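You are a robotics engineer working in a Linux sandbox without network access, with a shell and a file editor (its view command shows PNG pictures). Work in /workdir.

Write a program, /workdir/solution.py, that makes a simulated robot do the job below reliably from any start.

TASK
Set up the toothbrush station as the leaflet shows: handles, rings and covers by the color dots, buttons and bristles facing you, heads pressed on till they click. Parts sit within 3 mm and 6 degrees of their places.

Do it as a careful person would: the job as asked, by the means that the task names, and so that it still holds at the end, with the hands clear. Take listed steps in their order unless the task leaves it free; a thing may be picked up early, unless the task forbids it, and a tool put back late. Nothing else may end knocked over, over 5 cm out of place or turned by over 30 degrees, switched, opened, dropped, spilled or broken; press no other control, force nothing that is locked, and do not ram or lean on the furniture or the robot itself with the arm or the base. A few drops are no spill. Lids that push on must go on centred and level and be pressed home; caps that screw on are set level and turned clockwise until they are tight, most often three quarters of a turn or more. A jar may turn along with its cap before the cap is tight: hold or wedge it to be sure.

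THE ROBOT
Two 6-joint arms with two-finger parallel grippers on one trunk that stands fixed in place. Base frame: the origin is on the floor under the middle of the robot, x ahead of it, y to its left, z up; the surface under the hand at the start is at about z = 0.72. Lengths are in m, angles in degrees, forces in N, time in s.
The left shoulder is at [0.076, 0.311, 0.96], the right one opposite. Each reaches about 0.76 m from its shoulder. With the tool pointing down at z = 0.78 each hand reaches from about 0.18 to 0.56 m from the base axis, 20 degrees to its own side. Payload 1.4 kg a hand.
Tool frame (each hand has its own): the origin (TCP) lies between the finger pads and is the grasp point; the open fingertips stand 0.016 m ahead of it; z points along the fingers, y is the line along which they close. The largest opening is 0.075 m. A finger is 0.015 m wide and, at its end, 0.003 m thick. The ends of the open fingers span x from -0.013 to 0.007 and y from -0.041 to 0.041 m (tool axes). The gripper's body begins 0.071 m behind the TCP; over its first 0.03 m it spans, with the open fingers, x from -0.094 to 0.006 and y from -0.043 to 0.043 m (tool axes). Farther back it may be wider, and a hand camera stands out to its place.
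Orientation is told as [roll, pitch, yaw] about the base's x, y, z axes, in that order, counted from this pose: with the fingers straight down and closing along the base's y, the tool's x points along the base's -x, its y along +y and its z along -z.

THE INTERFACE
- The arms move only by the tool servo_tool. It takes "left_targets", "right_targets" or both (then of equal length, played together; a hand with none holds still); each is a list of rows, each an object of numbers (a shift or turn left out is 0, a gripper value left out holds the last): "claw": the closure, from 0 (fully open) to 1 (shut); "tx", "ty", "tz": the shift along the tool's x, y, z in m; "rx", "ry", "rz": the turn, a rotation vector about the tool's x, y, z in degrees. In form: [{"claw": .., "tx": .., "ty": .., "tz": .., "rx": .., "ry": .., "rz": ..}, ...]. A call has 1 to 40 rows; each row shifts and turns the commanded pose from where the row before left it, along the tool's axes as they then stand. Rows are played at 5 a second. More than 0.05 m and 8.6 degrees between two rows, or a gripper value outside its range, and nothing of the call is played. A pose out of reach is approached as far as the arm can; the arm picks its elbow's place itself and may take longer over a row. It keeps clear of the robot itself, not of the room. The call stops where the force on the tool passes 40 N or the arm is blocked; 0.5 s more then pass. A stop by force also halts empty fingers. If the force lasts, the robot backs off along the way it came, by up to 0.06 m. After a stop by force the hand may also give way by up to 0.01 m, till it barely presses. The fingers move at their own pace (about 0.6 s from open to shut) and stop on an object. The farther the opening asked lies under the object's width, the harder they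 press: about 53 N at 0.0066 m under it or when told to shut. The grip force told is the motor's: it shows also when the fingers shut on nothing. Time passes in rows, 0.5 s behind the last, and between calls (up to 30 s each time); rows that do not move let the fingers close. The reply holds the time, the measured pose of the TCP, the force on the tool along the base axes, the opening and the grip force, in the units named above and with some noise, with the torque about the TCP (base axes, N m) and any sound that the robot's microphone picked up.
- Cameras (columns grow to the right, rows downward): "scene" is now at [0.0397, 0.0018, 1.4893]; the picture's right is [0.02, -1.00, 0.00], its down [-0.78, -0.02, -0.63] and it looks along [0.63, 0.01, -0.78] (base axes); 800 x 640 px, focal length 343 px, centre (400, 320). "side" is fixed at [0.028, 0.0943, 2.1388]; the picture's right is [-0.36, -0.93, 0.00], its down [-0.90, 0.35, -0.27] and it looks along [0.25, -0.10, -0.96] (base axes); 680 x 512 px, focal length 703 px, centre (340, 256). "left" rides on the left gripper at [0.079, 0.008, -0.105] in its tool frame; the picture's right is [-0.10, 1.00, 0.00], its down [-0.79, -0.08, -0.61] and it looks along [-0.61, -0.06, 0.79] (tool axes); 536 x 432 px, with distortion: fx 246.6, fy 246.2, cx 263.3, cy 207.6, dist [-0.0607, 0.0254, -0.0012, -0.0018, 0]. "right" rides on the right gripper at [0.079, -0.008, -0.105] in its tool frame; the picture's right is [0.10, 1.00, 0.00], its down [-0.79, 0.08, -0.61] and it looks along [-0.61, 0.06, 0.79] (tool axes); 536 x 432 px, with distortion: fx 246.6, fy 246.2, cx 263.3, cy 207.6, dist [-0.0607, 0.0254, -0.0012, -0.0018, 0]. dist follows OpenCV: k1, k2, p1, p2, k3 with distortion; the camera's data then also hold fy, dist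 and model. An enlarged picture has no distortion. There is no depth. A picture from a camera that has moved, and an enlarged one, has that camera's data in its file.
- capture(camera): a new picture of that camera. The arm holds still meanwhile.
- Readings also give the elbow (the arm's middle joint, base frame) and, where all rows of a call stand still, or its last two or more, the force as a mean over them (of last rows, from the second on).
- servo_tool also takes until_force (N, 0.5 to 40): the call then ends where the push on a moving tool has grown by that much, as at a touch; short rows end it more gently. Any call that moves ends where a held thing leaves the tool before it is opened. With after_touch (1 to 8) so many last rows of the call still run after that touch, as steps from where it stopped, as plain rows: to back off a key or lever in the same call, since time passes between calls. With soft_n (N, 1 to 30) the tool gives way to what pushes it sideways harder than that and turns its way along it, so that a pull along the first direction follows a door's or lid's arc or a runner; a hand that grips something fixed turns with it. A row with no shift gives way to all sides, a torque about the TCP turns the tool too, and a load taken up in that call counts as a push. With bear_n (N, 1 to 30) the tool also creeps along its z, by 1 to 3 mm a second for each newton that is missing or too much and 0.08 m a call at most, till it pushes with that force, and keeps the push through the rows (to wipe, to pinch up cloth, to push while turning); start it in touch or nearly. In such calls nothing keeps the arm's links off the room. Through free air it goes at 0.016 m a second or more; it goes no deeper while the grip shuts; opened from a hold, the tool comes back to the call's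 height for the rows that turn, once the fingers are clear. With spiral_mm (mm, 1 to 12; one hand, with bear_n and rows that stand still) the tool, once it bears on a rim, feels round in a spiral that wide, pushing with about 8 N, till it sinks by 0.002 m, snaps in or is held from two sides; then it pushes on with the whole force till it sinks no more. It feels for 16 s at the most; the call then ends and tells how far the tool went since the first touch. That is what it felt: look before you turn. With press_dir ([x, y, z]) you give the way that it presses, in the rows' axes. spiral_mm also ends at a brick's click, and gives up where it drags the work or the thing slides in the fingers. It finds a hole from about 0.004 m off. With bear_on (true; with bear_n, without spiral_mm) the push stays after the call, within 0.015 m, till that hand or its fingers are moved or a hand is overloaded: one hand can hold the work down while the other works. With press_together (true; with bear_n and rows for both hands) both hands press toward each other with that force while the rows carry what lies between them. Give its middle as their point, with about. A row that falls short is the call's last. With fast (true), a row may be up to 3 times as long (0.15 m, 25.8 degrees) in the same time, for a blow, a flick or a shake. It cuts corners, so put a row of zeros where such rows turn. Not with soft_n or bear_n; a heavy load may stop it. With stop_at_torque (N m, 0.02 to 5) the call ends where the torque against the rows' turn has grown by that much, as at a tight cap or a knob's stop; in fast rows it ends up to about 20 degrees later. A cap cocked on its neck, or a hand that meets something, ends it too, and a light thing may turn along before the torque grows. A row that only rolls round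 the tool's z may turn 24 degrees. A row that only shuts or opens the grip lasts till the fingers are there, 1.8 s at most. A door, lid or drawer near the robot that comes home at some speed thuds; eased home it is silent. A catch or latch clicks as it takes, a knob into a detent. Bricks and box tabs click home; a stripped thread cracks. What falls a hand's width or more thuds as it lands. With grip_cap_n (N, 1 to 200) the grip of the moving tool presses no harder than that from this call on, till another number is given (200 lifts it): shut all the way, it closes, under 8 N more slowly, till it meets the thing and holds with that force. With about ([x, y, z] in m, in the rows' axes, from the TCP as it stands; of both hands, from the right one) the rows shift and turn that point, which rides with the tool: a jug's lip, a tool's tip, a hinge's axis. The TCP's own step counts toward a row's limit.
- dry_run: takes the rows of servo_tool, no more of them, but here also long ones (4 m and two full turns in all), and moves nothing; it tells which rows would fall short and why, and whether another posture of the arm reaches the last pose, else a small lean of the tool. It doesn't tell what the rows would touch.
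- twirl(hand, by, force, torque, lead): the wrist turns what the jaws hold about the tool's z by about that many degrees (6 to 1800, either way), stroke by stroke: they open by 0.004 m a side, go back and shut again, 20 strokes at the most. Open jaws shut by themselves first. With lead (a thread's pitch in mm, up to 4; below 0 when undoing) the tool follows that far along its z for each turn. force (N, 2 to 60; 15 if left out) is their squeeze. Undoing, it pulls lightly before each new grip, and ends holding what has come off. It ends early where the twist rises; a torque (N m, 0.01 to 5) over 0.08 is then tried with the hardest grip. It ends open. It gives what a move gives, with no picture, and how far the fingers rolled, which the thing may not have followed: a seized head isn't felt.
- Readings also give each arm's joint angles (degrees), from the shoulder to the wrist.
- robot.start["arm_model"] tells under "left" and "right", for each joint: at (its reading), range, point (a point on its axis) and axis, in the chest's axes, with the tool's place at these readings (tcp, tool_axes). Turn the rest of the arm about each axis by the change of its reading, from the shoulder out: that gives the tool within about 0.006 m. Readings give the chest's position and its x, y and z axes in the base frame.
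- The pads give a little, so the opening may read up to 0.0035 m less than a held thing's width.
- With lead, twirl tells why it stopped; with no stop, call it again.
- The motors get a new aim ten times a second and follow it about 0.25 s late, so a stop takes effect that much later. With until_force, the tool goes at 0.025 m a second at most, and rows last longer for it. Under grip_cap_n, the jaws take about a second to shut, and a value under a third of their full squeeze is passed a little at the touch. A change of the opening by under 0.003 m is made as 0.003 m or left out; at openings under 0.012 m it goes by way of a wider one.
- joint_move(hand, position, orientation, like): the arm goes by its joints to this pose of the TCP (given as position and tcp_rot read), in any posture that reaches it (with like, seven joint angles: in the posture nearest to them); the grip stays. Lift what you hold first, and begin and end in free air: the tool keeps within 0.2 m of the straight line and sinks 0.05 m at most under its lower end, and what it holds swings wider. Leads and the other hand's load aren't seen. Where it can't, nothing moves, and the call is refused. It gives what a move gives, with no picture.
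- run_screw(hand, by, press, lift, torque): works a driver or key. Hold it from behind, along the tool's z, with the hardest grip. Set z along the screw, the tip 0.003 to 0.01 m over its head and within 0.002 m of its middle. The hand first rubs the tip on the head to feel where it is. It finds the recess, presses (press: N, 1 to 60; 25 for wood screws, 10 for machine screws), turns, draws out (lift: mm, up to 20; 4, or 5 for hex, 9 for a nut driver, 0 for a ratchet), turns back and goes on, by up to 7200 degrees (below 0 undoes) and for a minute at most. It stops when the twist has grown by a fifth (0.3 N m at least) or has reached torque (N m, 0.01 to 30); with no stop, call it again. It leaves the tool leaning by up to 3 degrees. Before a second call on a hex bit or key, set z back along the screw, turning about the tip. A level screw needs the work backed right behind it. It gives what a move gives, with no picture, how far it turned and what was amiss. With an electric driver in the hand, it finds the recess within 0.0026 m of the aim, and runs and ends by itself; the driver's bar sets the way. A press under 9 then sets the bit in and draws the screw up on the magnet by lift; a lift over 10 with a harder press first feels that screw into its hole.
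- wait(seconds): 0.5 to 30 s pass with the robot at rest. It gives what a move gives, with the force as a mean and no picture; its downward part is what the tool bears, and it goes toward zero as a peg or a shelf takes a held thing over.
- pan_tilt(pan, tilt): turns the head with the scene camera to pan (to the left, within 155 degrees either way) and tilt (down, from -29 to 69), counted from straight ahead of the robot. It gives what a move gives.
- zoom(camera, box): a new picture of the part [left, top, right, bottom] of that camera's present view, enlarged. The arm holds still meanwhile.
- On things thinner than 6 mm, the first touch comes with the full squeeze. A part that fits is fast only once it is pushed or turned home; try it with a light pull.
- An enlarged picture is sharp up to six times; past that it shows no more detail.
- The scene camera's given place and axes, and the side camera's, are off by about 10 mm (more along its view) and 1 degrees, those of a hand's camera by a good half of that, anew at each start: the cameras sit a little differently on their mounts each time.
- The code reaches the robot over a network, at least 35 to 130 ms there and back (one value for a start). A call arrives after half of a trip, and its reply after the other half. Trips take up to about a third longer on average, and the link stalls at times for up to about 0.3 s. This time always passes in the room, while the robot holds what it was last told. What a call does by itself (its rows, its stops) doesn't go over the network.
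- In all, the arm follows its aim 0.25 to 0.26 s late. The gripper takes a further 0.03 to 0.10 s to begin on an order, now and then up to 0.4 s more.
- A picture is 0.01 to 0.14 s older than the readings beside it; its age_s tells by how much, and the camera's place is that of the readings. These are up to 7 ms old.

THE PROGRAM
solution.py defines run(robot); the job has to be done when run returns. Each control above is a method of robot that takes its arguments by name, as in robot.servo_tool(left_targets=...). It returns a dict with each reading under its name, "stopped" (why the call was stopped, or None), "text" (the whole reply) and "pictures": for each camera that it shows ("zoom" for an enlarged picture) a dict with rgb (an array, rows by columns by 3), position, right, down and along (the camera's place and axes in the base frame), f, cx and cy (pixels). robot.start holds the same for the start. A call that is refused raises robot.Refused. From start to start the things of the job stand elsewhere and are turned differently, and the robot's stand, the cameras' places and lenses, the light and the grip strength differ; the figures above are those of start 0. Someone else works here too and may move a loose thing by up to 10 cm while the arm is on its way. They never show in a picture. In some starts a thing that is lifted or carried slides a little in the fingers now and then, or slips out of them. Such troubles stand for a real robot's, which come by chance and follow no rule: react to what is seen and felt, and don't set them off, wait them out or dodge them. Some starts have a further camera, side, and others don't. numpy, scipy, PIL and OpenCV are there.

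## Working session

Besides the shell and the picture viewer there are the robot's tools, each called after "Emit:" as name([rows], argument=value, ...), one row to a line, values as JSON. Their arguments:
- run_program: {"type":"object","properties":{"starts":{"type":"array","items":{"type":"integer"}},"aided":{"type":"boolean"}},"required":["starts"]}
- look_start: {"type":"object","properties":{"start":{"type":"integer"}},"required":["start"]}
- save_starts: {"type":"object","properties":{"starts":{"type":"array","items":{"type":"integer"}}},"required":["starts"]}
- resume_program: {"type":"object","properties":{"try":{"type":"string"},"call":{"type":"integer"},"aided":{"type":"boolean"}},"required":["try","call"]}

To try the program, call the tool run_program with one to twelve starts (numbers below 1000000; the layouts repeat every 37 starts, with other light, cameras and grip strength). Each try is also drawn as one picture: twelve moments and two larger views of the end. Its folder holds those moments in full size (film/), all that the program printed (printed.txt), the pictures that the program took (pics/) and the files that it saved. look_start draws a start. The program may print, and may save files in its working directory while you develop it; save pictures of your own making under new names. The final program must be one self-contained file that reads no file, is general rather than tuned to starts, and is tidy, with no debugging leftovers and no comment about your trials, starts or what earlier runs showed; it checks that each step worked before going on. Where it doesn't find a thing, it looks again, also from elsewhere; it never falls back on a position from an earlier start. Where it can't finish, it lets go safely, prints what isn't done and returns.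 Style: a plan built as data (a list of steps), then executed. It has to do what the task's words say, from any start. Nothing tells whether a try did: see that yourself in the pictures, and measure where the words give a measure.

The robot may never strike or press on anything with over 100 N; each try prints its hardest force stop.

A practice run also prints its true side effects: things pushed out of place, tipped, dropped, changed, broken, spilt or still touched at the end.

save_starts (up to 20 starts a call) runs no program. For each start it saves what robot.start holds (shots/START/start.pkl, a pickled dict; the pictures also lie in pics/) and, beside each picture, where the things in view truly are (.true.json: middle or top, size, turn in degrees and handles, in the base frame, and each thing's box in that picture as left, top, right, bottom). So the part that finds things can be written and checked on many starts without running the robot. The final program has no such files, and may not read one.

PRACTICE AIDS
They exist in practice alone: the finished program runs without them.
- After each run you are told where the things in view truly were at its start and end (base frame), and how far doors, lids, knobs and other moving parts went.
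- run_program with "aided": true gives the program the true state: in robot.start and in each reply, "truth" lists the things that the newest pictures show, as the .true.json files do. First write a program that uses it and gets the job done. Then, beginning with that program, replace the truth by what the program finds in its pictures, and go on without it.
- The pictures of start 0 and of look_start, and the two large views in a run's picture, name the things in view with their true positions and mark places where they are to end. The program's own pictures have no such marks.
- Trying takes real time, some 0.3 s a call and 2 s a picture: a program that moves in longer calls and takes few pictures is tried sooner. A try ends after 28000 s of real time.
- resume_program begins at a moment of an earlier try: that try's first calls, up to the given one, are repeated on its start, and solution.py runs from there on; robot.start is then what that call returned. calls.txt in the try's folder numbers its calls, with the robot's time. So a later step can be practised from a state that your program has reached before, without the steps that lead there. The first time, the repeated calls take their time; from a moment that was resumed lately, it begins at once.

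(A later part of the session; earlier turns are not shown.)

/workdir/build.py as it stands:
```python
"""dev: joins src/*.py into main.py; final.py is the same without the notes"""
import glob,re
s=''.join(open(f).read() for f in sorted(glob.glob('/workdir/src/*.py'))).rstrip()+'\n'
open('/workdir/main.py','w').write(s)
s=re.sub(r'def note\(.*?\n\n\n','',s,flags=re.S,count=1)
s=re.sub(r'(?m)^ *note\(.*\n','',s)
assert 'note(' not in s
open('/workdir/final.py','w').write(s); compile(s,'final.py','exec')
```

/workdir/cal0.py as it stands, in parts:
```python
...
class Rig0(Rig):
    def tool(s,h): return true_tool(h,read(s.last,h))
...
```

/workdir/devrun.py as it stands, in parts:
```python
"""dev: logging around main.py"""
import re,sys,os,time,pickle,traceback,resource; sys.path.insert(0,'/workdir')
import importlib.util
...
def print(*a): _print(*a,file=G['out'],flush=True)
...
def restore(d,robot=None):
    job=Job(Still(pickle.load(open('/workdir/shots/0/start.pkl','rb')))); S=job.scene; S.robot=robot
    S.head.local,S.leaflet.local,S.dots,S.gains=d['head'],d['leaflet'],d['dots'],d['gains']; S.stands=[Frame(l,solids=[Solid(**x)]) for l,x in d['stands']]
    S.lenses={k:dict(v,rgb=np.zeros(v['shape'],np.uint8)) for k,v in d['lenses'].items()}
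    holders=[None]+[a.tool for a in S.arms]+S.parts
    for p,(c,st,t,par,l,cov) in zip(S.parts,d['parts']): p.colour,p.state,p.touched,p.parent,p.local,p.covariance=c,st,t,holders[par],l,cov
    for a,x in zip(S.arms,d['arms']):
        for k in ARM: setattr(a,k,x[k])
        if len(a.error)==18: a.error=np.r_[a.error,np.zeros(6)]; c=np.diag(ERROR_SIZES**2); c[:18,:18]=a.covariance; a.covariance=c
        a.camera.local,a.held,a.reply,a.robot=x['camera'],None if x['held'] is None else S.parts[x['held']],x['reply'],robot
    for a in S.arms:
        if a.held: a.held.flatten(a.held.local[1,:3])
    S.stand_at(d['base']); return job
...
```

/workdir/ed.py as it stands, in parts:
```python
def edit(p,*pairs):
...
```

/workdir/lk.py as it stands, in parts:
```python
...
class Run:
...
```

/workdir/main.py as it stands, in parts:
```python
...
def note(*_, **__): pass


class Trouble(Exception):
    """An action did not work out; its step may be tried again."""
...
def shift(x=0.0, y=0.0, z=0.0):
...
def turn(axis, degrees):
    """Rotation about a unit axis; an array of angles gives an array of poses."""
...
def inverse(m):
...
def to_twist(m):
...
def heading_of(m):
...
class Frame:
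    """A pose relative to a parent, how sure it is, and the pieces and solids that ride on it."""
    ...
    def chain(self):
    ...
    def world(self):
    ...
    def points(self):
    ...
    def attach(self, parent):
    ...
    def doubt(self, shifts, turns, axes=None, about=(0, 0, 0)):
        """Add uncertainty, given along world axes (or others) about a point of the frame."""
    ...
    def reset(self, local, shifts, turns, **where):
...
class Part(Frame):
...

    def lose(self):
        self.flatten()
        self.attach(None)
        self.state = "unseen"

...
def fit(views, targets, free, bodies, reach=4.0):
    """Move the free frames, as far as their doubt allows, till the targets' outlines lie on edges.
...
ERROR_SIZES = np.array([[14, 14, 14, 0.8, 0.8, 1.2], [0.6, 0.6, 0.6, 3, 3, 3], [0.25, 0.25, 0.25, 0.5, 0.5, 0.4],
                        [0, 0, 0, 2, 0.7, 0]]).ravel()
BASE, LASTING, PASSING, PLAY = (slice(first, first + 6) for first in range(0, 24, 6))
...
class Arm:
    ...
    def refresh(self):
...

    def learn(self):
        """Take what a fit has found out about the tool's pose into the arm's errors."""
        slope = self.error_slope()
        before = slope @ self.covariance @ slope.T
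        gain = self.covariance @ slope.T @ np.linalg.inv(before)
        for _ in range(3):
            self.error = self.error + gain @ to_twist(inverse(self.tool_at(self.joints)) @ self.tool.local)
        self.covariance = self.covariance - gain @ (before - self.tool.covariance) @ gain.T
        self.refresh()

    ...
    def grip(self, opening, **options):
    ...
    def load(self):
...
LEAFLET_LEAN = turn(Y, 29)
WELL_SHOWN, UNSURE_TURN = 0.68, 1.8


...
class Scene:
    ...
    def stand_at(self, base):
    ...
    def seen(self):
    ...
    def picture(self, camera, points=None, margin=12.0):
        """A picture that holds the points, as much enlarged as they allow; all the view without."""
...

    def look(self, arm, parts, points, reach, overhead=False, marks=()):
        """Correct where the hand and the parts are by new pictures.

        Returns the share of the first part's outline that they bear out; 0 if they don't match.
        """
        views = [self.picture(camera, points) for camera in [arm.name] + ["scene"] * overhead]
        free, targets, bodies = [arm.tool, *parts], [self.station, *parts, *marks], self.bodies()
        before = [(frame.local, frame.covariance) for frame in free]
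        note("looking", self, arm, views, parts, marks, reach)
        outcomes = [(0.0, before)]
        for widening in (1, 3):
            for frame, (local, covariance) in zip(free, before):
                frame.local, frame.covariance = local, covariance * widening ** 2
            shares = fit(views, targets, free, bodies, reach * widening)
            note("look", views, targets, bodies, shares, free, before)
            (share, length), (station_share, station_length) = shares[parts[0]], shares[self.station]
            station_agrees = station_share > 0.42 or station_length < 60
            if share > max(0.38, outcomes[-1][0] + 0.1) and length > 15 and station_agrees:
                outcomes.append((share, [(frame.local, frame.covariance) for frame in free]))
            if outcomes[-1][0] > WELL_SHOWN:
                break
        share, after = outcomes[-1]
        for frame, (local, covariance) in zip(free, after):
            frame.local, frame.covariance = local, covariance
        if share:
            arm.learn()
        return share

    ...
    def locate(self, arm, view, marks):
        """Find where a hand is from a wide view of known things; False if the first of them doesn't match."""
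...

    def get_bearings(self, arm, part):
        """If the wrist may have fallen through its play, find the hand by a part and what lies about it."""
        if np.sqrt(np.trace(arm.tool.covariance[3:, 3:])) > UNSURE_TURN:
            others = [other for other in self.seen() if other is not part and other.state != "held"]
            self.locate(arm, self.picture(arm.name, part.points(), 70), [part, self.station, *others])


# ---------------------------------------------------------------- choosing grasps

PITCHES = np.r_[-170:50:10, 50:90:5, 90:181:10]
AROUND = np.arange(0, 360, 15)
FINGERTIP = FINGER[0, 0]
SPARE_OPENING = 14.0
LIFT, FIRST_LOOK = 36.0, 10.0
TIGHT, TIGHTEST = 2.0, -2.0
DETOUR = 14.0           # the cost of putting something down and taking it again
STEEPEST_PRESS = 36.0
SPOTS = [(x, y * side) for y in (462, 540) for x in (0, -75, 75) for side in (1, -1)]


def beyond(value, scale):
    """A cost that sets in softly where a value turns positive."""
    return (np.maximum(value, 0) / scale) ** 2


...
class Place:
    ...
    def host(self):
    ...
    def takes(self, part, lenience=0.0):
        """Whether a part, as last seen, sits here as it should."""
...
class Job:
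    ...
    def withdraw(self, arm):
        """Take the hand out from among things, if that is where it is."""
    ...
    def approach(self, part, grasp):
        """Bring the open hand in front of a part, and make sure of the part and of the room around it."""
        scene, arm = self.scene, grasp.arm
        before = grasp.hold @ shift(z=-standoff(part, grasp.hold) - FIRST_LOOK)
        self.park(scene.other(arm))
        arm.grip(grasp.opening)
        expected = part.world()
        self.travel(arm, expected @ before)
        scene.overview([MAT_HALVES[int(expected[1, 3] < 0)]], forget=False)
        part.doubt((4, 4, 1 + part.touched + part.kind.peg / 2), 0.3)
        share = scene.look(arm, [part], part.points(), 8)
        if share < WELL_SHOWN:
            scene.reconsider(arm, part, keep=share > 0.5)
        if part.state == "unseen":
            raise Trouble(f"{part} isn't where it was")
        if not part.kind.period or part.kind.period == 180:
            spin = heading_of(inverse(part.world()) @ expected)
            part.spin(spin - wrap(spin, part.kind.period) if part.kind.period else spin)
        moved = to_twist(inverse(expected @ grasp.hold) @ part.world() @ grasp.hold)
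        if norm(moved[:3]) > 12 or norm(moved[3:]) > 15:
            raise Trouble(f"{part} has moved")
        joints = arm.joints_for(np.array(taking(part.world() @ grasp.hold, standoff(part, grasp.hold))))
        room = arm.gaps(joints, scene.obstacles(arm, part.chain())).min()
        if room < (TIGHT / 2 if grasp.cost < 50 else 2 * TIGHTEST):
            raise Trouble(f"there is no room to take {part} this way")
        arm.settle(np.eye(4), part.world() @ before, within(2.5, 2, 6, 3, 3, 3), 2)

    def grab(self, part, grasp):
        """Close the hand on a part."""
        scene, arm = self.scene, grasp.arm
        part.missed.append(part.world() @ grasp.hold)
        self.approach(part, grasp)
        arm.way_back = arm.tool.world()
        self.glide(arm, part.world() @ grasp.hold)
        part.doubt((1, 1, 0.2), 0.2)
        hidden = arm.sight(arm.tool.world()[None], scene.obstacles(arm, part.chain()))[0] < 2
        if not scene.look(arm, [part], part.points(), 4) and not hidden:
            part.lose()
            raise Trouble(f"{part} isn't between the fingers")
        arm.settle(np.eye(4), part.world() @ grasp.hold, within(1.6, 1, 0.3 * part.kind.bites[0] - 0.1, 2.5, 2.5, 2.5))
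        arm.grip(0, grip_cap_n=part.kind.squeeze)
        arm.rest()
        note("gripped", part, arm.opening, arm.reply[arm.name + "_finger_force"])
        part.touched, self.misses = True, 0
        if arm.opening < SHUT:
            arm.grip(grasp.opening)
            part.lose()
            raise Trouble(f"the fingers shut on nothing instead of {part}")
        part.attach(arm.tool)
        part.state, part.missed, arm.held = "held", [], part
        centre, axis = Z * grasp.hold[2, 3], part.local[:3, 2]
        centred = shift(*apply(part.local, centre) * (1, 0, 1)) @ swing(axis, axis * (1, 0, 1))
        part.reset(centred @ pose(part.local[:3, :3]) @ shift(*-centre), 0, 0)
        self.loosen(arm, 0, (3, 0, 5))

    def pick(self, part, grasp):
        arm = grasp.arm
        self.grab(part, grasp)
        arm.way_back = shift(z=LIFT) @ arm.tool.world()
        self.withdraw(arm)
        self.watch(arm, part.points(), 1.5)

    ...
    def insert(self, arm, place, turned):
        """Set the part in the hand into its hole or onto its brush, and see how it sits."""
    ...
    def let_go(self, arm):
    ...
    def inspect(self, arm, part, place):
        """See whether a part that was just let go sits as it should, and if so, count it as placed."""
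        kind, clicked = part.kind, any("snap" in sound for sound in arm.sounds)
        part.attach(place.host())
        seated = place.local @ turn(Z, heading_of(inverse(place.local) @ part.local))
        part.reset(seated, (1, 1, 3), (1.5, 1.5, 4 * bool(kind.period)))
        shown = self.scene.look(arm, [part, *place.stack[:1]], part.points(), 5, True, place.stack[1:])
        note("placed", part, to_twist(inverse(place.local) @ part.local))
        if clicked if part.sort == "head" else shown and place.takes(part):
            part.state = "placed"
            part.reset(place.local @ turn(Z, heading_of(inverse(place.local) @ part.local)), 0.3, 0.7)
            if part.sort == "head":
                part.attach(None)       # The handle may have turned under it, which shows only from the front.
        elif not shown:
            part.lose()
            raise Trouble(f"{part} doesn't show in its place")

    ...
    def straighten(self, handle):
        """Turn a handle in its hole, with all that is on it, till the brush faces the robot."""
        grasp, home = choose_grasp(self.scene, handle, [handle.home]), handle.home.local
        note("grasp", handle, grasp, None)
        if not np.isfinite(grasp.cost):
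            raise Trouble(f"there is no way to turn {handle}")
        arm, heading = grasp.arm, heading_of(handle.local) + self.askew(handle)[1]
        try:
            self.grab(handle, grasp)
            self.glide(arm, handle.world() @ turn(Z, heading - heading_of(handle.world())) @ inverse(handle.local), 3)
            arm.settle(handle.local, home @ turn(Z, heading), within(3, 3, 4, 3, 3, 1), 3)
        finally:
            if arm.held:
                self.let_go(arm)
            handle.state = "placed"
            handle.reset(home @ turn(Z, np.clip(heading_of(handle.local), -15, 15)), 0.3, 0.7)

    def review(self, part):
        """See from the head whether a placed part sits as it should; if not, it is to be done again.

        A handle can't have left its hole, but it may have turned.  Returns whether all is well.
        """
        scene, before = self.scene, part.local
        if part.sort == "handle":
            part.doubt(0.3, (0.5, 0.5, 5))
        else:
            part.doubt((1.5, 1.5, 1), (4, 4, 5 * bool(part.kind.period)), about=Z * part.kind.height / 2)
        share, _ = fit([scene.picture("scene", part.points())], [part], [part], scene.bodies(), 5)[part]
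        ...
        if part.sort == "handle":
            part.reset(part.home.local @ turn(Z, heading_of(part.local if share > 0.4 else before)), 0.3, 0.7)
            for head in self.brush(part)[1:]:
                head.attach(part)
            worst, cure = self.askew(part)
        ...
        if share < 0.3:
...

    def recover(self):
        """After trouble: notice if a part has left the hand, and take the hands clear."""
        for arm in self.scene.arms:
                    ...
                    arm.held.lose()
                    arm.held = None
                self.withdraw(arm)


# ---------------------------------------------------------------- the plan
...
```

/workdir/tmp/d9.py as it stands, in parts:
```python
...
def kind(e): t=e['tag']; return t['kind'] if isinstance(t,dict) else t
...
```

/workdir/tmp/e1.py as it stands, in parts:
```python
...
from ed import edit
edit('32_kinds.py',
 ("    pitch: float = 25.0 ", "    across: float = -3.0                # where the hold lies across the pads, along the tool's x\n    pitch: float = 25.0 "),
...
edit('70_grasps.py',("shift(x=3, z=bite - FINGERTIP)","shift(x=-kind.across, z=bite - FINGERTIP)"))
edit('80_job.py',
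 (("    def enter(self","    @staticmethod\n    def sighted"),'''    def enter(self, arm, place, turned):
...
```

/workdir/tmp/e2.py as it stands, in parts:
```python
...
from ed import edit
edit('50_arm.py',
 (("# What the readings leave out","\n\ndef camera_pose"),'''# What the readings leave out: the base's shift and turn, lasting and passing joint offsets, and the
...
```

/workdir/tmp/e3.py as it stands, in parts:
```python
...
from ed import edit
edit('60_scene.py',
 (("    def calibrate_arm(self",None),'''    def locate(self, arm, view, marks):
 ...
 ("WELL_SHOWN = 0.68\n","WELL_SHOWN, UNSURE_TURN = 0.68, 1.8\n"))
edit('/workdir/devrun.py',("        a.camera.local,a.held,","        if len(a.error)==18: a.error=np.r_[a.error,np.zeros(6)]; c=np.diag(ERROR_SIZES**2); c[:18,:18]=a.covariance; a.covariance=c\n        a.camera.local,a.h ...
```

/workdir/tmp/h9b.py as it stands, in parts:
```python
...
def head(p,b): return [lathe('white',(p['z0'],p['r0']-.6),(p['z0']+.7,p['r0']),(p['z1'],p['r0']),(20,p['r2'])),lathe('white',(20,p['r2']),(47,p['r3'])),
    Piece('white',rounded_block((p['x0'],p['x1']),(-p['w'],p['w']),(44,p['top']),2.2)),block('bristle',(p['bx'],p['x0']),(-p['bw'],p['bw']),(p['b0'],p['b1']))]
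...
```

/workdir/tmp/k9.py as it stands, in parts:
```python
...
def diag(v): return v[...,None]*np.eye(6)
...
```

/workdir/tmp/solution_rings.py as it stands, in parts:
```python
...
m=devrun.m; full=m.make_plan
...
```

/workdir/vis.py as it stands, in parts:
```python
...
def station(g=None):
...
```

```bash
cd /workdir && cp tmp/src_before_play/50_arm.py src/50_arm.py && cat > tmp/e4.py <<'EOF'
import sys; sys.path.insert(0,'/workdir')
from ed import edit
edit('/workdir/devrun.py',("        if len(a.error)==18: a.error=np.r_[a.error,np.zeros(6)]; c=np.diag(ERROR_SIZES**2); c[:18,:18]=a.covariance; a.covariance=c\n",""))
edit('50_arm.py',
 ("    def learn(self):",'''    def distrust(self):
        """Allow for passing errors several times as large as usual."""
        self.covariance[PASSING, PASSING] += np.diag((4 * ERROR_SIZES[PASSING]) ** 2)
        self.refresh()

    def learn(self):'''))
edit('60_scene.py',
 ("WELL_SHOWN, UNSURE_TURN = 0.68, 1.8\n","BARELY_SHOWN, WELL_SHOWN = 0.38, 0.68\n"),
 ("overhead=False, marks=()):","overhead=False, marks=(), least=BARELY_SHOWN):"),
 ("max(0.38, outcomes","max(least, outcomes"),
 (("    def get_bearings(self",None),'''    def get_bearings(self, arm, part):
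        """Find a hand that may be well off by a part and all that lies about it."""
        others, trusted = [other for other in self.seen() if other is not part], arm.covariance.copy()
        arm.distrust()
        if not self.locate(arm, self.picture(arm.name, part.points(), 70), [part, self.station, *others]):
            arm.covariance = trusted
            arm.refresh()

    def follow_station(self):
        """Make the station the origin again if it has been pushed, with the mat and all that is on it."""
        marks = [Frame(pieces=self.station.pieces), Frame(pieces=self.mat.pieces)]
        pushed = marks[1].parent = marks[0]
        pushed.doubt((25, 25, 0), (0, 0, 3))
        bodies = [body for body in self.bodies() if body not in (self.station, self.mat)] + marks
        share, length = fit([self.picture("scene", self.station.points(), 120)], marks, [pushed], bodies, 30)[pushed]
        note("station", share * 100, length, to_twist(pushed.local))
        if share > 0.6 and length > 400 and abs(pushed.points() - self.station.points()).max() > 3:
            back = inverse(pushed.local)
            for frame in (self.head, self.table, self.leaflet):
                frame.local = back @ frame.local
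            self.stand_at(back @ self.base)


'''))
edit('80_job.py',
 ('''        share = scene.look(arm, [part], part.points(), 8)
''','''        share = scene.look(arm, part.chain(), part.points(), 8, least=WELL_SHOWN)
        if not share:
            scene.get_bearings(arm, part)
            share = scene.look(arm, part.chain(), part.points(), 8)
'''),
 ('''        if not part.kind.period or part.kind.period == 180:
''','''        if part.state == "loose" and part.sort != "head" and part.home.takes(part):
            part.settle_in()
            raise Trouble(f"{part} turns out to be in place already")
        if not part.kind.period or part.kind.period == 180:
'''),
 ('''        part.attach(arm.tool)
        part.state, part.missed''','''        if arm.opening > grasp.opening - SPARE_OPENING + 1.5:
            arm.grip(grasp.opening)
            raise Trouble(f"the fingers shut on something wider than {part}")
        part.attach(arm.tool)
        part.state, part.missed'''),
 ('''        arm.way_back = shift(z=LIFT) @ arm.tool.world()
        self.withdraw(arm)
''','''        lifted = arm.way_back = shift(z=LIFT) @ arm.tool.world()
        self.withdraw(arm)
        if (lifted - arm.tool.world())[2, 3] > LIFT / 2:
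            self.let_go(arm)
            raise Trouble(f"{part} doesn't come up")
'''),
 ('''        part.reset(seated, (1, 1, 3), (1.5, 1.5, 4 * bool(kind.period)))
''','''        part.reset(seated, (1, 1, 3), (1.5, 1.5, 4 * bool(kind.period)))
        for handle in place.stack[:1]:
            handle.settle_in()      # It stands up again if it was pushed aside.
'''),
 ('''            part.state = "placed"
            part.reset(place.local @ turn(Z, heading_of(inverse(place.local) @ part.local)), 0.3, 0.7)
''','''            part.settle_in()
'''),
 ('''            handle.state = "placed"
            handle.reset(home @ turn(Z, np.clip(heading_of(handle.local), -15, 15)), 0.3, 0.7)
''','''            handle.settle_in(np.clip(heading_of(handle.local), -15, 15))
'''),
 ('''            part.reset(part.home.local @ turn(Z, heading_of(part.local if share > 0.4 else before)), 0.3, 0.7)
''','''            part.settle_in(heading_of(part.local if share > 0.4 else before))
'''),
 ('''"""After trouble: notice if a part has left the hand, and take the hands clear."""''',
  '''"""After trouble: notice if a part has left the hand, take the hands clear, and see where the station is."""'''),
 ('''                    arm.held = None
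                self.withdraw(arm)
''','''                    arm.held = None
                self.withdraw(arm)
        self.scene.follow_station()
'''))
edit('32_kinds.py',
 ("    def lose(self):",'''    def settle_in(self, heading=None):
        """Count it as placed: squarely in its home, and turned as it is unless told otherwise."""
        self.attach(self.home.host())
        self.reset(self.home.local @ turn(Z, heading_of(self.local) if heading is None else heading), 0.3, 0.7)
        self.state = "placed"

    def lose(self):'''))
EOF
python tmp/e4.py && python build.py && awk 'length>120' final.py; python -W ignore tmp/t5.py 2>&1 | cut -c1-260; cat > tmp/t8.py <<'EOF'
import sys,re,time; sys.path.insert(0,'/workdir')
from lk import *
import main as m
m.note=lambda *a: print('  ',*a) if a[0]=='station' else 0
np.set_printoptions(suppress=True,linewidth=200,precision=1)
for run,ns in (('031_start102',(67,72,119,169,605,716)),('031_start65',(104,230,378,530)),('028_start44',(500,700,900,1100,1200)),('028_start62',(700,900,950))):
    R=Run(run)
    for n in ns:
        l=min([l for l in R.looks if l['kind']=='look' and len(l['views'])>1],key=lambda l:abs(l['n']-n)); job,S,views=R.load(l); v=views[1]
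        # the widest recent picture from the head
        import os
        best=max((k for k in range(l['n']-6,l['n']+1) if os.path.exists(f'{R.d}/raw/{k:04d}.jpg') and k==l['views'][1][0]))
        S.picture=lambda *a,**k:v; print(run,l['n'],'f %.0f'%v.focal); S.follow_station()
R=Run('031_start102')
for l in [l for l in R.looks if l['kind']=='survey'][:6]:
    job,S,views=R.load(l)
    for v in views:
        if v.frame is S.head: h=S.head.local; S.picture=lambda *a,**k:v; print(l['n'],'f %.0f'%v.focal); S.follow_station(); S.head.local=h
EOF
python -W ignore tmp/t8.py
```

```text
031_start102 [3.5 3.7 3.4 0.7 0.8 0.6] 1.246000631227082
    green hand 0.83/421 fx 1.00/54 pink handl 0.96/421 tube 0.75/141 floss 0.96/143 green cove 0.78/56 pink cover 0.92/115 green head 0.78/179 blue head 0.60/93 fx 0.93/371 [-18.   -4.   -0.3   0.6  -0.4  -0.2]
   err [ 0.5 -0.7  1.1 -5.3  0.4  2.2 -0.7  1.8 -2.7  0.2 -0.3 -0.5] 1.0936558246612549 [1.  1.  1.  0.3 0.3 0.3]
    green hand 0.84/363 [-0.   0.  -0.1 -0.1  0.2 -0. ]
031_start65 [3.4 3.7 3.3 0.7 0.8 0.6] 1.2439086367753671
    green hand 0.87/423 fx 1.00/54 pink handl 1.00/408 tube 0.90/139 floss 0.92/143 green cove 1.00/47 pink cover 0.95/59 blue head 0.52/73 green head 0.90/182 fx 0.93/309 [-14.8   0.1   2.7   0.1  -0.3   0.1]
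   err [ 0.1 -0.9  0.  -3.1 -0.   1.8 -0.8  1.8 -2.4 -0.   0.4 -0.8] 1.0515098571777344 [1.  1.  1.  0.3 0.3 0.3]
    green hand 0.96/370 [-0.   0.  -0.  -0.2  0.2  0. ]
031_start28 [3.4 3.7 3.4 0.7 0.8 0.6] 1.2465633190865841
    green hand 0.94/386 fx 1.00/38 pink handl 0.96/418 tube 0.97/132 floss 1.00/133 green cove 1.00/54 pink cover 0.85/112 green head 0.80/184 blue head 0.78/158 fx 0.99/372 [-17.7  -3.8  -0.    0.8  -0.   -0. ]
   err [ 0.7 -0.7  1.4 -5.3  0.6  2.  -0.9  2.1 -3.4  0.8 -0.2 -0.7] 1.1416301727294922 [1.  1.  1.  0.3 0.3 0.3]
    green hand 0.92/357 [-0.   0.   0.1 -0.   0.2 -0.1]
031_start139 [3.4 3.7 3.3 0.7 0.8 0.6] 1.2450986356843414
    green hand 0.93/424 fx 1.00/55 pink handl 0.98/411 tube 0.93/162 floss 1.00/138 green cove 1.00/40 pink cover 0.93/89 blue head 0.66/77 green head 0.85/177 fx 0.90/381 [-16.2  -2.9   2.7   0.4  -0.1   0.1]
   err [ 0.4 -0.8  0.8 -4.4  0.1  1.9 -0.7  2.1 -2.9  0.4  0.  -0.7] 1.1356172561645508 [1.  1.  1.  0.3 0.3 0.3]
    green hand 0.95/369 [-0.   0.   0.  -0.2  0.2 -0. ]
030_start102 [3.5 3.7 3.4 0.7 0.8 0.6] 1.246322406326192
    green hand 0.83/421 fx 1.00/54 pink handl 0.97/422 tube 0.79/141 floss 0.96/143 green cove 0.88/52 pink cover 0.81/108 green head 0.78/179 blue head 0.49/101 fx 0.92/371 [-17.6  -3.6   0.1   0.5  -0.5  -0.2]
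   err [ 0.4 -0.6  0.9 -5.1  0.4  2.2 -0.7  1.7 -2.5 -0.  -0.2 -0.4] 1.0574092864990234 [1.  1.  1.  0.3 0.3 0.3]
    green hand 0.84/365 [-0.   0.  -0.1 -0.1  0.2 -0. ]
030_start28 [3.4 3.8 3.4 0.7 0.8 0.6] 1.2477098803769298
    green hand 0.94/369 fx 1.00/38 pink handl 0.87/420 tube 0.98/128 floss 0.86/124 green cove 1.00/54 pink cover 0.85/119 green head 0.77/184 blue head 0.61/159 fx 0.99/372 [-18.6  -3.5   0.3   0.9   0.   -0.1]
   err [ 0.7 -0.8  1.5 -5.   0.6  2.  -1.1  2.2 -3.5  0.8 -0.2 -0.8] 1.1094701290130615 [1.  1.  1.  0.3 0.3 0.3]
    green hand 0.93/358 [-0.   0.   0.  -0.   0.1 -0.1]
031_start102 67 f 1851
   station 99.99999956600523 230.41750920712644 [14.  6. -0. -0.  0. -2.]
031_start102 72 f 1851
   station 99.99999955821033 226.35204846127309 [14.  6. -0. -0.  0. -2.]
031_start102 119 f 1851
   station 96.86534521998304 423.99190531305936 [14.1  6.   0.  -0.  -0.  -2. ]
031_start102 169 f 1852
   station 99.7798349009487 643.1212966431714 [14.1  6.  -0.   0.   0.  -2. ]
031_start102 605 f 1851
   station 99.9999997965811 491.59633266479784 [14.1  6.  -0.  -0.   0.  -2. ]
031_start102 716 f 1851
   station 95.9152230813596 887.5977598835394 [14.2  6.  -0.   0.   0.  -2. ]
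031_start65 104 f 1870
   station 98.9114651635719 670.6213851500546 [ 0. -0.  0. -0. -0. -0.]
031_start65 230 f 1871
   station 99.99999932004854 147.0693269370736 [-0.2  0.  -0.  -0.   0.   0.1]
031_start65 378 f 1870
   station 99.99999960328871 252.07247934459647 [ 0.1  0.  -0.   0.   0.  -0.1]
031_start65 530 f 1872
   station 99.51682839451303 654.3871111867612 [ 0.  0.  0.  0. -0.  0.]
028_start44 501 f 1898
   station 98.69528848910181 427.093723949238 [-0.1 -0.  -0.   0.   0.  -0. ]
028_start44 691 f 1898
   station 99.99999971229774 347.5815112931823 [-0.1 -0.  -0.   0.   0.  -0. ]
028_start44 898 f 1896
   station 99.63914058563225 637.997623721321 [-0.1  0.   0.   0.  -0.  -0. ]
028_start44 1101 f 1896
   station 47.855740593591584 49.89315207486342 [ 4.1  0.1  0.  -0.   0.   0.2]
028_start44 1191 f 1896
   station 99.9999996703757 303.37576946465896 [ 0.   0.1  0.   0.   0.  -0. ]
028_start62 699 f 2006
   station 98.31400173679997 303.68293739679086 [ 0.   0.  -0.   0.   0.  -0.1]
028_start62 902 f 2005
   station 98.40433635586835 350.4543246601465 [-0.  -0.1  0.   0.  -0.  -0. ]
028_start62 937 f 2005
   station 96.94813841526023 346.04772888246583 [-0.1  0.   0.   0.  -0.  -0.1]
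11 f 1144
   station 99.99999989207532 926.5723545757559 [-0.  -0.1 -0.  -0.   0.   0. ]
11 f 1160
   station 99.94038762305047 916.5480345700028 [-0.  0. -0.  0.  0. -0.]
54 f 1597
   station 0.0 1e-06 [-0.3 -0.4  0.   0.  -0.   0. ]
91 f 1144
   station 99.99999989828137 983.1046269531636 [14.1  6.  -0.  -0.   0.  -2. ]
91 f 1160
   station 99.9999998838895 861.2482631483738 [14.1  6.  -0.   0.   0.  -2. ]
95 f 1144
   station 99.99999989828136 983.1042870203355 [14.1  6.  -0.  -0.   0.  -2. ]
576 f 1144
   station 0.0 1e-06 [17.8  5.5 -0.   0.  -0.  -2. ]
576 f 1160
   station 0.0 1e-06 [0. 0. 0. 0. 0. 0.]
580 f 1144
   station 95.90773243448577 804.437059957293 [14.2  6.  -0.  -0.   0.  -2. ]
580 f 1160
   station 96.33329785133785 763.3298219159989 [14.2  6.1 -0.   0.   0.  -2. ]
```

```bash
cd /workdir && python build.py && wc -l main.py final.py && awk 'length>120' final.py && python tmp/unused.py; cat tmp/solution_dev.py; ls; ls runs 2>/dev/null | tail
```

```text
  2584 main.py
  2553 final.py
  5137 total
once: ['run']
lathe undefined? {'at', 'facets', 'edges'}
unused def run
is_clear undefined? {'ends', 'wanted', 'end_gaps', 'gaps'}
with_sequel undefined? {'home', 'scene', 'part'}
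score undefined? {'counts', 'self', 'view', 'maps', 'frame', 'start', 'index', 'points'}
room undefined? {'arm', 'shoulder'}
write-only attrs set()
import sys; sys.path.insert(0,'/workdir')
import devrun
def run(robot): devrun.whole(robot)
__pycache__
build.py
cal0.py
dev.py
devrun.py
dv.py
ed.py
final.py
kin.py
lg.py
lk.py
main.py
pics
rec.py
rp.py
runs
shots
sm.py
solution.py
src
start0
tmp
tools.py
vis.py
030_start14
030_start28
030_start51
030_start65
031_start102
031_start139
031_start14
031_start28
031_start51
031_start65
```

```bash
cd /workdir && cat src/60_scene.py
```

```text
# ---------------------------------------------------------------- what stands where

TABLE_HEIGHT = 720.0
HEAD_AIMS = ((0, 62), (0, 45), (25, 55), (-25, 55))
MAT = ((-100.5, 196), (-396, 396))
SUPPORTS = ((0.0, (-65, 65), (-130, 130)), (MAT_Z, (-104, 200), (-400, 400)), (TABLE_Z, (-999, 999), (-999, 999)))
MAT_HALVES = [corners((-130, 330), ys, (TABLE_Z, 20)) for ys in ((-25, 480), (-480, 25))]
TABLE_HALVES = [corners((-170, 560), ys, (TABLE_Z, 20)) for ys in ((-30, 620), (-620, 30))]
HEADINGS = turn(Z, np.arange(0, 360, 15))
RESTS = {"upright": HEADINGS[:12:2], "lying": HEADINGS @ turn(Y, 90),
         "leaning": HEADINGS @ turn(Y, 45), "upside down": HEADINGS[:12:2] @ turn(X, 180)}
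# For each way to rest: the doubt of height, tilt and heading, and how much less likely it is.
REST_DOUBTS = {"upright": (1, 0.7, 0, 0), "lying": (1, 3, 8, 0.11),
               "leaning": (5, 12, 12, 0.15), "upside down": (1, 0.7, 0, 0.12)}
LEAFLET_LEAN = turn(Y, 29)
BARELY_SHOWN, WELL_SHOWN = 0.38, 0.68


def fixtures():
    """The table with its basket, the mat, the station and the leaflet (origin at its foot)."""
    basket = (101, 388), (-603, -420), (TABLE_Z, 24)
    table = Frame(pieces=[block("wood", (-162, 578), (-600, 600), (-70, TABLE_Z), edges=False),
                          block("paper", *basket, edges=False)],
                  solids=[box((-165, 600), (-620, 620), (-120, TABLE_Z), slack=4), box(*basket)])
    mat = Frame(pieces=[block("mat", *MAT, (MAT_Z - 0.1, MAT_Z))],
                solids=[box(*SUPPORTS[1][1:], (-60, MAT_Z), slack=4)])
    station = Frame(pieces=station_pieces(), solids=[box(*SUPPORTS[0][1:], (-60, 0), slack=3)])
    sheet = corners((0, 0.1), (-211, 211), (0, 307))
    leaflet = Frame(shift(230, 0, TABLE_Z), pieces=[Piece("paper", apply(LEAFLET_LEAN, sheet))],
                    solids=[box((-1, 60), (-214, 214), (0, 310)).moved(LEAFLET_LEAN)])
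    return table, mat, station, leaflet


class Scene:
    """The robot's picture of the table, and the ways to keep it true."""

    def __init__(self, robot):
        self.robot = robot
        self.arms = [Arm(robot, name) for name in SIDES]
        self.table, self.mat, self.station, self.leaflet = self.fixtures = fixtures()
        self.stands = []
        self.parts = [Part(sort, colour) for sort in KINDS for colour in
                      (BRUSH_COLOURS if sort in ("handle", "ring", "cover") else [None] * (4 if sort == "head" else 1))]
        self.head, self.dots = Frame(), {}
        self.lenses = {arm.name: arm.lens for arm in self.arms}
        self.cameras = {"scene": self.head} | {arm.name: arm.camera for arm in self.arms}
        self.gains = dict.fromkeys(self.cameras, np.ones(3, np.float32))
        self.stand_at(shift(-350, 0, TABLE_Z - TABLE_HEIGHT))

    def stand_at(self, base):
        self.base = base
        for arm in self.arms:
            arm.base = base
            arm.refresh()

    def seen(self):
        return [part for part in self.parts if part.state != "unseen"]

    def bodies(self):
        """Everything that shows in pictures."""
        limbs = [limb for arm in self.arms for limb in arm.links + arm.fingers if limb.pieces]
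        return [*self.fixtures, *self.seen(), *limbs]

    def obstacles(self, arm, but=()):
        things = [thing for thing in (*self.fixtures, *self.stands, *self.seen()) if thing not in but]
        return [solid for thing in things for solid in thing.placed_solids()] + arm.trunk()

    def other(self, arm):
        return next(other for other in self.arms if other is not arm)

    def holder(self):
        return next((arm for arm in self.arms if arm.held), None)

    def view_of(self, camera, picture):
        return View(balanced(picture["rgb"], self.gains[camera]), picture["f"],
                    (picture["cx"] - 0.5, picture["cy"] - 0.5), self.cameras[camera])

    def picture(self, camera, points=None, margin=12.0):
        """A picture that holds the points, as much enlarged as they allow; all the view without."""
        lens = self.lenses[camera]
        size = np.array(lens["rgb"].shape[1::-1], float)
        middle, half = size / 2, size / 2
        if points is not None:
            local = apply(inverse(self.cameras[camera].world()), points)
            depth = np.maximum(local[:, 2:], 20)
            pixels = lens["f"] * local[:, :2] / depth + (lens["cx"], lens["cy"])
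            spare = margin * lens["f"] / np.median(depth)
            low, high = np.clip(pixels.min(0) - spare, 0, size), np.clip(pixels.max(0) + spare, 0, size)
            half = half * np.clip(max((high - low) / size), 1 / 6, 1)
            middle = np.clip((low + high) / 2, half, size - half)
        reply = self.robot.zoom(camera=camera, box=np.r_[middle - half, middle + half].tolist())
        return self.view_of(camera, reply["pictures"]["zoom"])

    def balance(self, camera, view):
        """Correct a camera's colour cast by the mat: the greenest of what shows where the mat is thought to be."""
        evidence = Evidence(view, self.bodies())
        shown = evidence.view.image[evidence.known == COLOURS.index("mat")] + 1
        if len(shown) < 300:
            return
        greenness = shown[:, 1] / shown[:, 0]
        tint = np.median(shown[greenness > np.percentile(greenness, 85) - 0.12], 0)
        if tint[1] > 0.95 * tint[0]:
            gains = self.gains[camera] * MAT_TINT / tint
            gains = np.clip(gains / gains.mean(), 0.75, 1.33).astype(np.float32)
            self.gains[camera], view.image = gains, balanced(view.image, gains / self.gains[camera])

    @staticmethod
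    def slide(body, evidence, reach):
        """Slide a body along its level to where its colours show best; returns the area that agrees."""
        anchor = body.local[:3, 3]
        offset, score, _ = evidence.match(body, reach)
        body.local = pose(body.local[:3, :3], evidence.view.on_level(evidence.view.project(anchor) + offset, anchor[2]))
        return score

    def find_station(self):
        """Find the station with the head's camera and make it the origin; False if it doesn't show."""
        for pan, tilt in HEAD_AIMS:
            self.robot.pan_tilt(pan=pan, tilt=tilt)
            self.robot.wait(seconds=0.5)
            self.lenses["scene"] = self.robot.capture(camera="scene")["pictures"]["scene"]
            told = camera_pose(self.lenses["scene"])
            self.head.local, self.gains["scene"] = self.base @ told, np.ones(3, np.float32)
            view = self.picture("scene")
            self.balance("scene", view)
            evidence, guesses = Evidence(view, []), []
            for yaw in range(-30, 31, 6):
                guess = Frame(turn(Z, yaw), pieces=self.station.pieces + self.mat.pieces)
                self.slide(guess, evidence, 300)
                guesses.append((self.slide(guess, evidence, 40), guess.local))
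            self.head.reset(inverse(max(guesses, key=lambda guess: guess[0])[1]) @ self.head.local, 10, 1)
            self.head.doubt(10, (0, 0, 3), about=apply(inverse(self.head.local), np.zeros(3)))
            self.balance("scene", view)
            marks = [self.station, self.mat]
            fit([view], marks, [self.head], marks, 30)
            self.head.doubt(3, 0.3)
            views = [view, self.picture("scene", self.station.points())]
            if fit(views, marks, [self.head], marks, 5)[self.station][0] > 0.45:
                found = self.head.local @ inverse(told)
                level = turn(Z, heading_of(found))
                self.stand_at(shift(*self.head.local[:3, 3] - apply(level, told[:3, 3])) @ level)
                self.read_dots(views[1])
                self.find_leaflet(view)
                return True
        return False

    def read_dots(self, view):
        spots = view.project(np.array([apply(shift(DOT_ROW, y), circle(3, 0, 12)) for y in BRUSH_PLACES]))
        colours = np.median(view.sample(spots), 1)[:, None]
        hues = cv2.cvtColor(colours, cv2.COLOR_RGB2HSV)[..., 0]
        places, choices = linear_sum_assignment(abs(wrap(hues - COLOUR_TABLE[:len(BRUSH_COLOURS), 0])))
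        self.dots = {BRUSH_COLOURS[choice]: BRUSH_PLACES[place] for place, choice in zip(places, choices)}

    def find_leaflet(self, view):
        evidence = Evidence(view, [self.table, self.mat, self.station])
        for reach in (120, 30):
            self.slide(self.leaflet, evidence, reach)
        self.leaflet.doubt((15, 15, 1), (0.2, 2, 3))
        fit([view], [self.leaflet], [self.leaflet], self.fixtures, 25)

    def lay(self, part, orientation, view, pixel):
        """Put a part, turned so, on whatever lies behind a pixel, with its middle on that pixel."""
        centred = orientation @ shift(z=-part.kind.height / 2)
        part.local = centred
        above = -part.points()[:, 2].min() + part.kind.peg * (not part.touched)
        for level, xs, ys in SUPPORTS:
            middle = view.on_level(pixel, level + above)
            if xs[0] < middle[0] < xs[1] and ys[0] < middle[1] < ys[1]:
                break
        part.local = shift(*middle) @ centred

    def best_rest(self, part, evidence, pixel, orientations, reach):
        """Lay a part near a pixel in that of the orientations which its colours speak for most."""
        guesses = []
        for orientation in orientations:
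            self.lay(part, orientation, evidence.view, pixel)
            offset, score, _ = evidence.match(part, reach)
            guesses.append((score, pixel + offset, orientation))
        score, pixel, orientation = max(guesses, key=lambda guess: guess[0])
        self.lay(part, orientation, evidence.view, pixel)
        return score, pixel, orientation

    def merit(self, part, views, evidence, most=0.0):
        """Fit a part from where it is guessed to be, and rate the outcome by its outline and its colours."""
        doubt, fits = part.covariance, []
        for _, same in groupby(views, lambda view: view.frame):
            part.covariance = doubt
            fits.append(fit(list(same), [part], [part], self.bodies() + [part], 6)[part])
        shares, lengths = np.transpose(fits)
        share, length = np.average(shares, weights=lengths), lengths.sum()
        _, score, area = evidence.match(part)
        framed = evidence.view.contains(evidence.view.project(part.points())).mean()
        note(part, share, length, score / max(area, 40), most)
        return share * min(1, length / 40) * np.clip(score / max(most, 0.6 * area, 1), 0, 1) * (0.5 + 0.5 * framed)

    def explain(self, part, views, evidence, seed):
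        """How well the part explains a patch of colour, and its likeliest pose there with its doubt."""
        kind, found = part.kind, [(0, None, None)]
        rolls = turn(Z, np.arange(0, kind.period or 1, 15))
        guesses = {rest: self.best_rest(part, evidence, seed, RESTS[rest], 8 + kind.height / 2) for rest in kind.rests}
        most = max(score for score, *_ in guesses.values())
        for rest, (score, pixel, orientation) in guesses.items():
            if score < max(40, 0.4 * most):
                continue
            self.best_rest(part, evidence, pixel, orientation @ rolls, 8)
            height, tilt, heading, rarity = REST_DOUBTS[rest]
            part.reset(part.local, (3, 3, height), (tilt, tilt, heading), about=Z * kind.height / 2)
            part.doubt(0, (0, 0, 10 * bool(kind.period)), axes=part.local)
            found.append((self.merit(part, views, evidence, most) - rarity, part.local, part.covariance))
        return max(found, key=lambda guess: guess[0])

    def explain_at_home(self, part, views, evidence):
        """The same for a part that may be in or on its home, turned in any way."""
        found = []
        for heading, height in product(np.arange(0, part.kind.period or 1, 30), (0, 8)):
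            guess = part.home.pose() @ turn(Z, heading) @ shift(z=height)
            part.reset(guess, (1.5, 1.5, 4), (4, 4, 15 * bool(part.kind.period)))
            found.append((self.merit(part, views, evidence), part.local, part.covariance))
        return max(found, key=lambda guess: guess[0])

    def find(self, alike, views, evidences):
        """Look for unseen parts that look alike, wherever their colours show."""
        found, handled = [], [part for part in alike if part.touched and part.home]
        for evidence in evidences:
            found += [(*self.explain_at_home(part, views, evidence), part) for part in handled]
            for seed in evidence.seeds(alike[0], 2 + 2 * len(alike)):
                found.append((*self.explain(alike[0], views, evidence, seed), None))
                if len(alike) == 1 and found[-1][0] > 0.7:
                    break
        taken = []
        for merit, local, covariance, owner in sorted(found, key=lambda guess: -guess[0]):
            part = owner or next((part for part in alike if part not in taken), None)
            if merit < 0.35 or part is None:
                break
            middle = apply(local, Z * part.kind.height / 2)
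            if part not in taken and all(norm(other.middle() - middle) > 20 for other in taken):
                part.local, part.covariance, part.state = local, covariance, "loose"
                part.attach(owner and owner.home.host())
                taken.append(part)
                for evidence in evidences:
                    evidence.include(part)

    def is_gone(self, part, views):
        """Whether the head's views show that a part is no longer there.  If it has only shifted, it is followed."""
        views = [view for view in views
                 if view.frame is self.head and view.contains(view.project(part.points()), 8).all()]
        outlines = [Outline(view, part, self.bodies()) for view in views]
        outlines = [outline for outline in outlines if len(outline.points) >= 8]
        for outline in outlines:
            outline.search(3)
        share, length = support(outlines, 2.0)
        if length < 40 or share > 0.5:
            return False
        shifted = Frame(part.world(), pieces=part.pieces)
        shifted.doubt((6, 6, 0.5), 0.5)
        others = [body for body in self.bodies() if body is not part]
        if fit(views, [shifted], [shifted], others + [shifted], 10)[shifted][0] < 0.55:
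            return True
        if norm((shifted.local - part.world())[:3, 3]) > 8:
            part.attach(None)
            part.local, part.covariance = shifted.local, shifted.covariance
        return False

    def survey(self, views, forget=True):
        """Look for the unseen parts and for loose ones that the views show to be gone.

        Returns those that were gone and don't show elsewhere; unless forgotten, they stay as they were.
        """
        gone = {part: (part.parent, part.local, part.covariance) for part in self.parts
                if part.state == "loose" and self.is_gone(part, views)}
        for part in gone:
            part.lose()
        missing = [part for part in self.parts if part.state == "unseen"]
        if missing:
            evidences = [Evidence(view, self.bodies()) for view in views]
            for _, alike in groupby(missing, lambda part: (part.sort, part.sort == "head" or part.colour)):
                self.find(list(alike), views, evidences)
        note("survey", self, views, gone, missing)
        lost = [part for part in gone if part.state == "unseen"]
        if not forget:
            for part in lost:
                part.parent, part.local, part.covariance = gone[part]
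                part.state = "loose"
        return lost

    def overview(self, regions=MAT_HALVES, forget=True):
        return self.survey([self.picture("scene", region, 0) for region in regions], forget)

    def look(self, arm, parts, points, reach, overhead=False, marks=(), least=BARELY_SHOWN):
        """Correct where the hand and the parts are by new pictures.

        Returns the share of the first part's outline that they bear out; 0 if they don't match.
        """
        views = [self.picture(camera, points) for camera in [arm.name] + ["scene"] * overhead]
        free, targets, bodies = [arm.tool, *parts], [self.station, *parts, *marks], self.bodies()
        before = [(frame.local, frame.covariance) for frame in free]
        note("looking", self, arm, views, parts, marks, reach)
        outcomes = [(0.0, before)]
        for widening in (1, 3):
            for frame, (local, covariance) in zip(free, before):
                frame.local, frame.covariance = local, covariance * widening ** 2
            shares = fit(views, targets, free, bodies, reach * widening)
            note("look", views, targets, bodies, shares, free, before)
            (share, length), (station_share, station_length) = shares[parts[0]], shares[self.station]
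            station_agrees = station_share > 0.42 or station_length < 60
            if share > max(least, outcomes[-1][0] + 0.1) and length > 15 and station_agrees:
                outcomes.append((share, [(frame.local, frame.covariance) for frame in free]))
            if outcomes[-1][0] > WELL_SHOWN:
                break
        share, after = outcomes[-1]
        for frame, (local, covariance) in zip(free, after):
            frame.local, frame.covariance = local, covariance
        if share:
            arm.learn()
        return share

    def reconsider(self, arm, part, keep):
        """Seek a part anew, from the head and from a hand.  If it isn't found it is unseen, or else kept as it was."""
        before = part.parent, part.local, part.covariance
        views = [self.picture(camera, part.middle() + corners(*[(-110, 110)] * 3)) for camera in ("scene", arm.name)]
        part.lose()
        self.survey(views, forget=False)
        if part.state == "unseen" and keep:
            (part.parent, part.local, part.covariance), part.state = before, "loose"

    def calibrate_camera(self, arm):
        """Find how the hand's camera sits on its mount, from pictures of the fingers."""
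        shots = []
        for opening in (25, 60):
            arm.grip(opening)
            arm.rest()
            tips = apply(arm.tool.world(), corners((-30, 10), (-45, 45), (-30, 20)))
            fingers = [Frame(finger.local, arm.tool, finger.pieces) for finger in arm.fingers]
            shots.append((self.picture(arm.name, tips), fingers))
        for reach, doubt in ((14, (7, 0.7)), (3, (3, 0.5))):
            arm.camera.reset(arm.camera.local, *doubt)
            shares = [fit([view], fingers, [arm.camera], fingers + [arm.tool], reach) for view, fingers in shots]
        note("camera", arm, shares)
        if min(share for found in shares for share, _ in found.values()) < 0.35:
            raise Trouble(f"the {arm.name} camera doesn't show its fingers")

    def locate(self, arm, view, marks):
        """Find where a hand is from a wide view of known things; False if the first of them doesn't match."""
        marks = [*marks, self.mat]
        arm.tool.doubt(3, 0.3)
        prior = arm.tool.covariance
        Evidence(view, [arm.tool, *arm.fingers]).align(arm.tool, marks)
        for reach in (12, 4):
            arm.tool.covariance = prior
            shares = fit([view], marks, [arm.tool], self.bodies(), reach)
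        note("look", [view], marks, self.bodies(), shares, [arm.tool], [(arm.tool_at(arm.joints), prior)])
        if shares[marks[0]][0] < 0.6:
            arm.refresh()
            return False
        arm.tool.doubt(*(0.3, 0.05) if marks[0] is self.station else (1, 0.3))
        arm.learn()
        return True

    def calibrate_arm(self, arm):
        """Find where the hand is, and its camera's colour cast, from a picture of the station."""
        view = self.picture(arm.name, self.station.points(), 70)
        self.balance(arm.name, view)
        found = self.locate(arm, view, [self.station])
        if found:
            self.balance(arm.name, view)
        return found

    def get_bearings(self, arm, part):
        """Find a hand that may be well off by a part and all that lies about it."""
        others, trusted = [other for other in self.seen() if other is not part], arm.covariance.copy()
        arm.distrust()
        if not self.locate(arm, self.picture(arm.name, part.points(), 70), [part, self.station, *others]):
            arm.covariance = trusted
            arm.refresh()

    def follow_station(self):
        """Make the station the origin again if it has been pushed, with the mat and all that is on it."""
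        marks = [Frame(pieces=self.station.pieces), Frame(pieces=self.mat.pieces)]
        pushed = marks[1].parent = marks[0]
        pushed.doubt((25, 25, 0), (0, 0, 3))
        bodies = [body for body in self.bodies() if body not in (self.station, self.mat)] + marks
        share, length = fit([self.picture("scene", self.station.points(), 120)], marks, [pushed], bodies, 30)[pushed]
        note("station", share * 100, length, to_twist(pushed.local))
        if share > 0.6 and length > 400 and abs(pushed.points() - self.station.points()).max() > 3:
            back = inverse(pushed.local)
            for frame in (self.head, self.table, self.leaflet):
                frame.local = back @ frame.local
            self.stand_at(back @ self.base)
```

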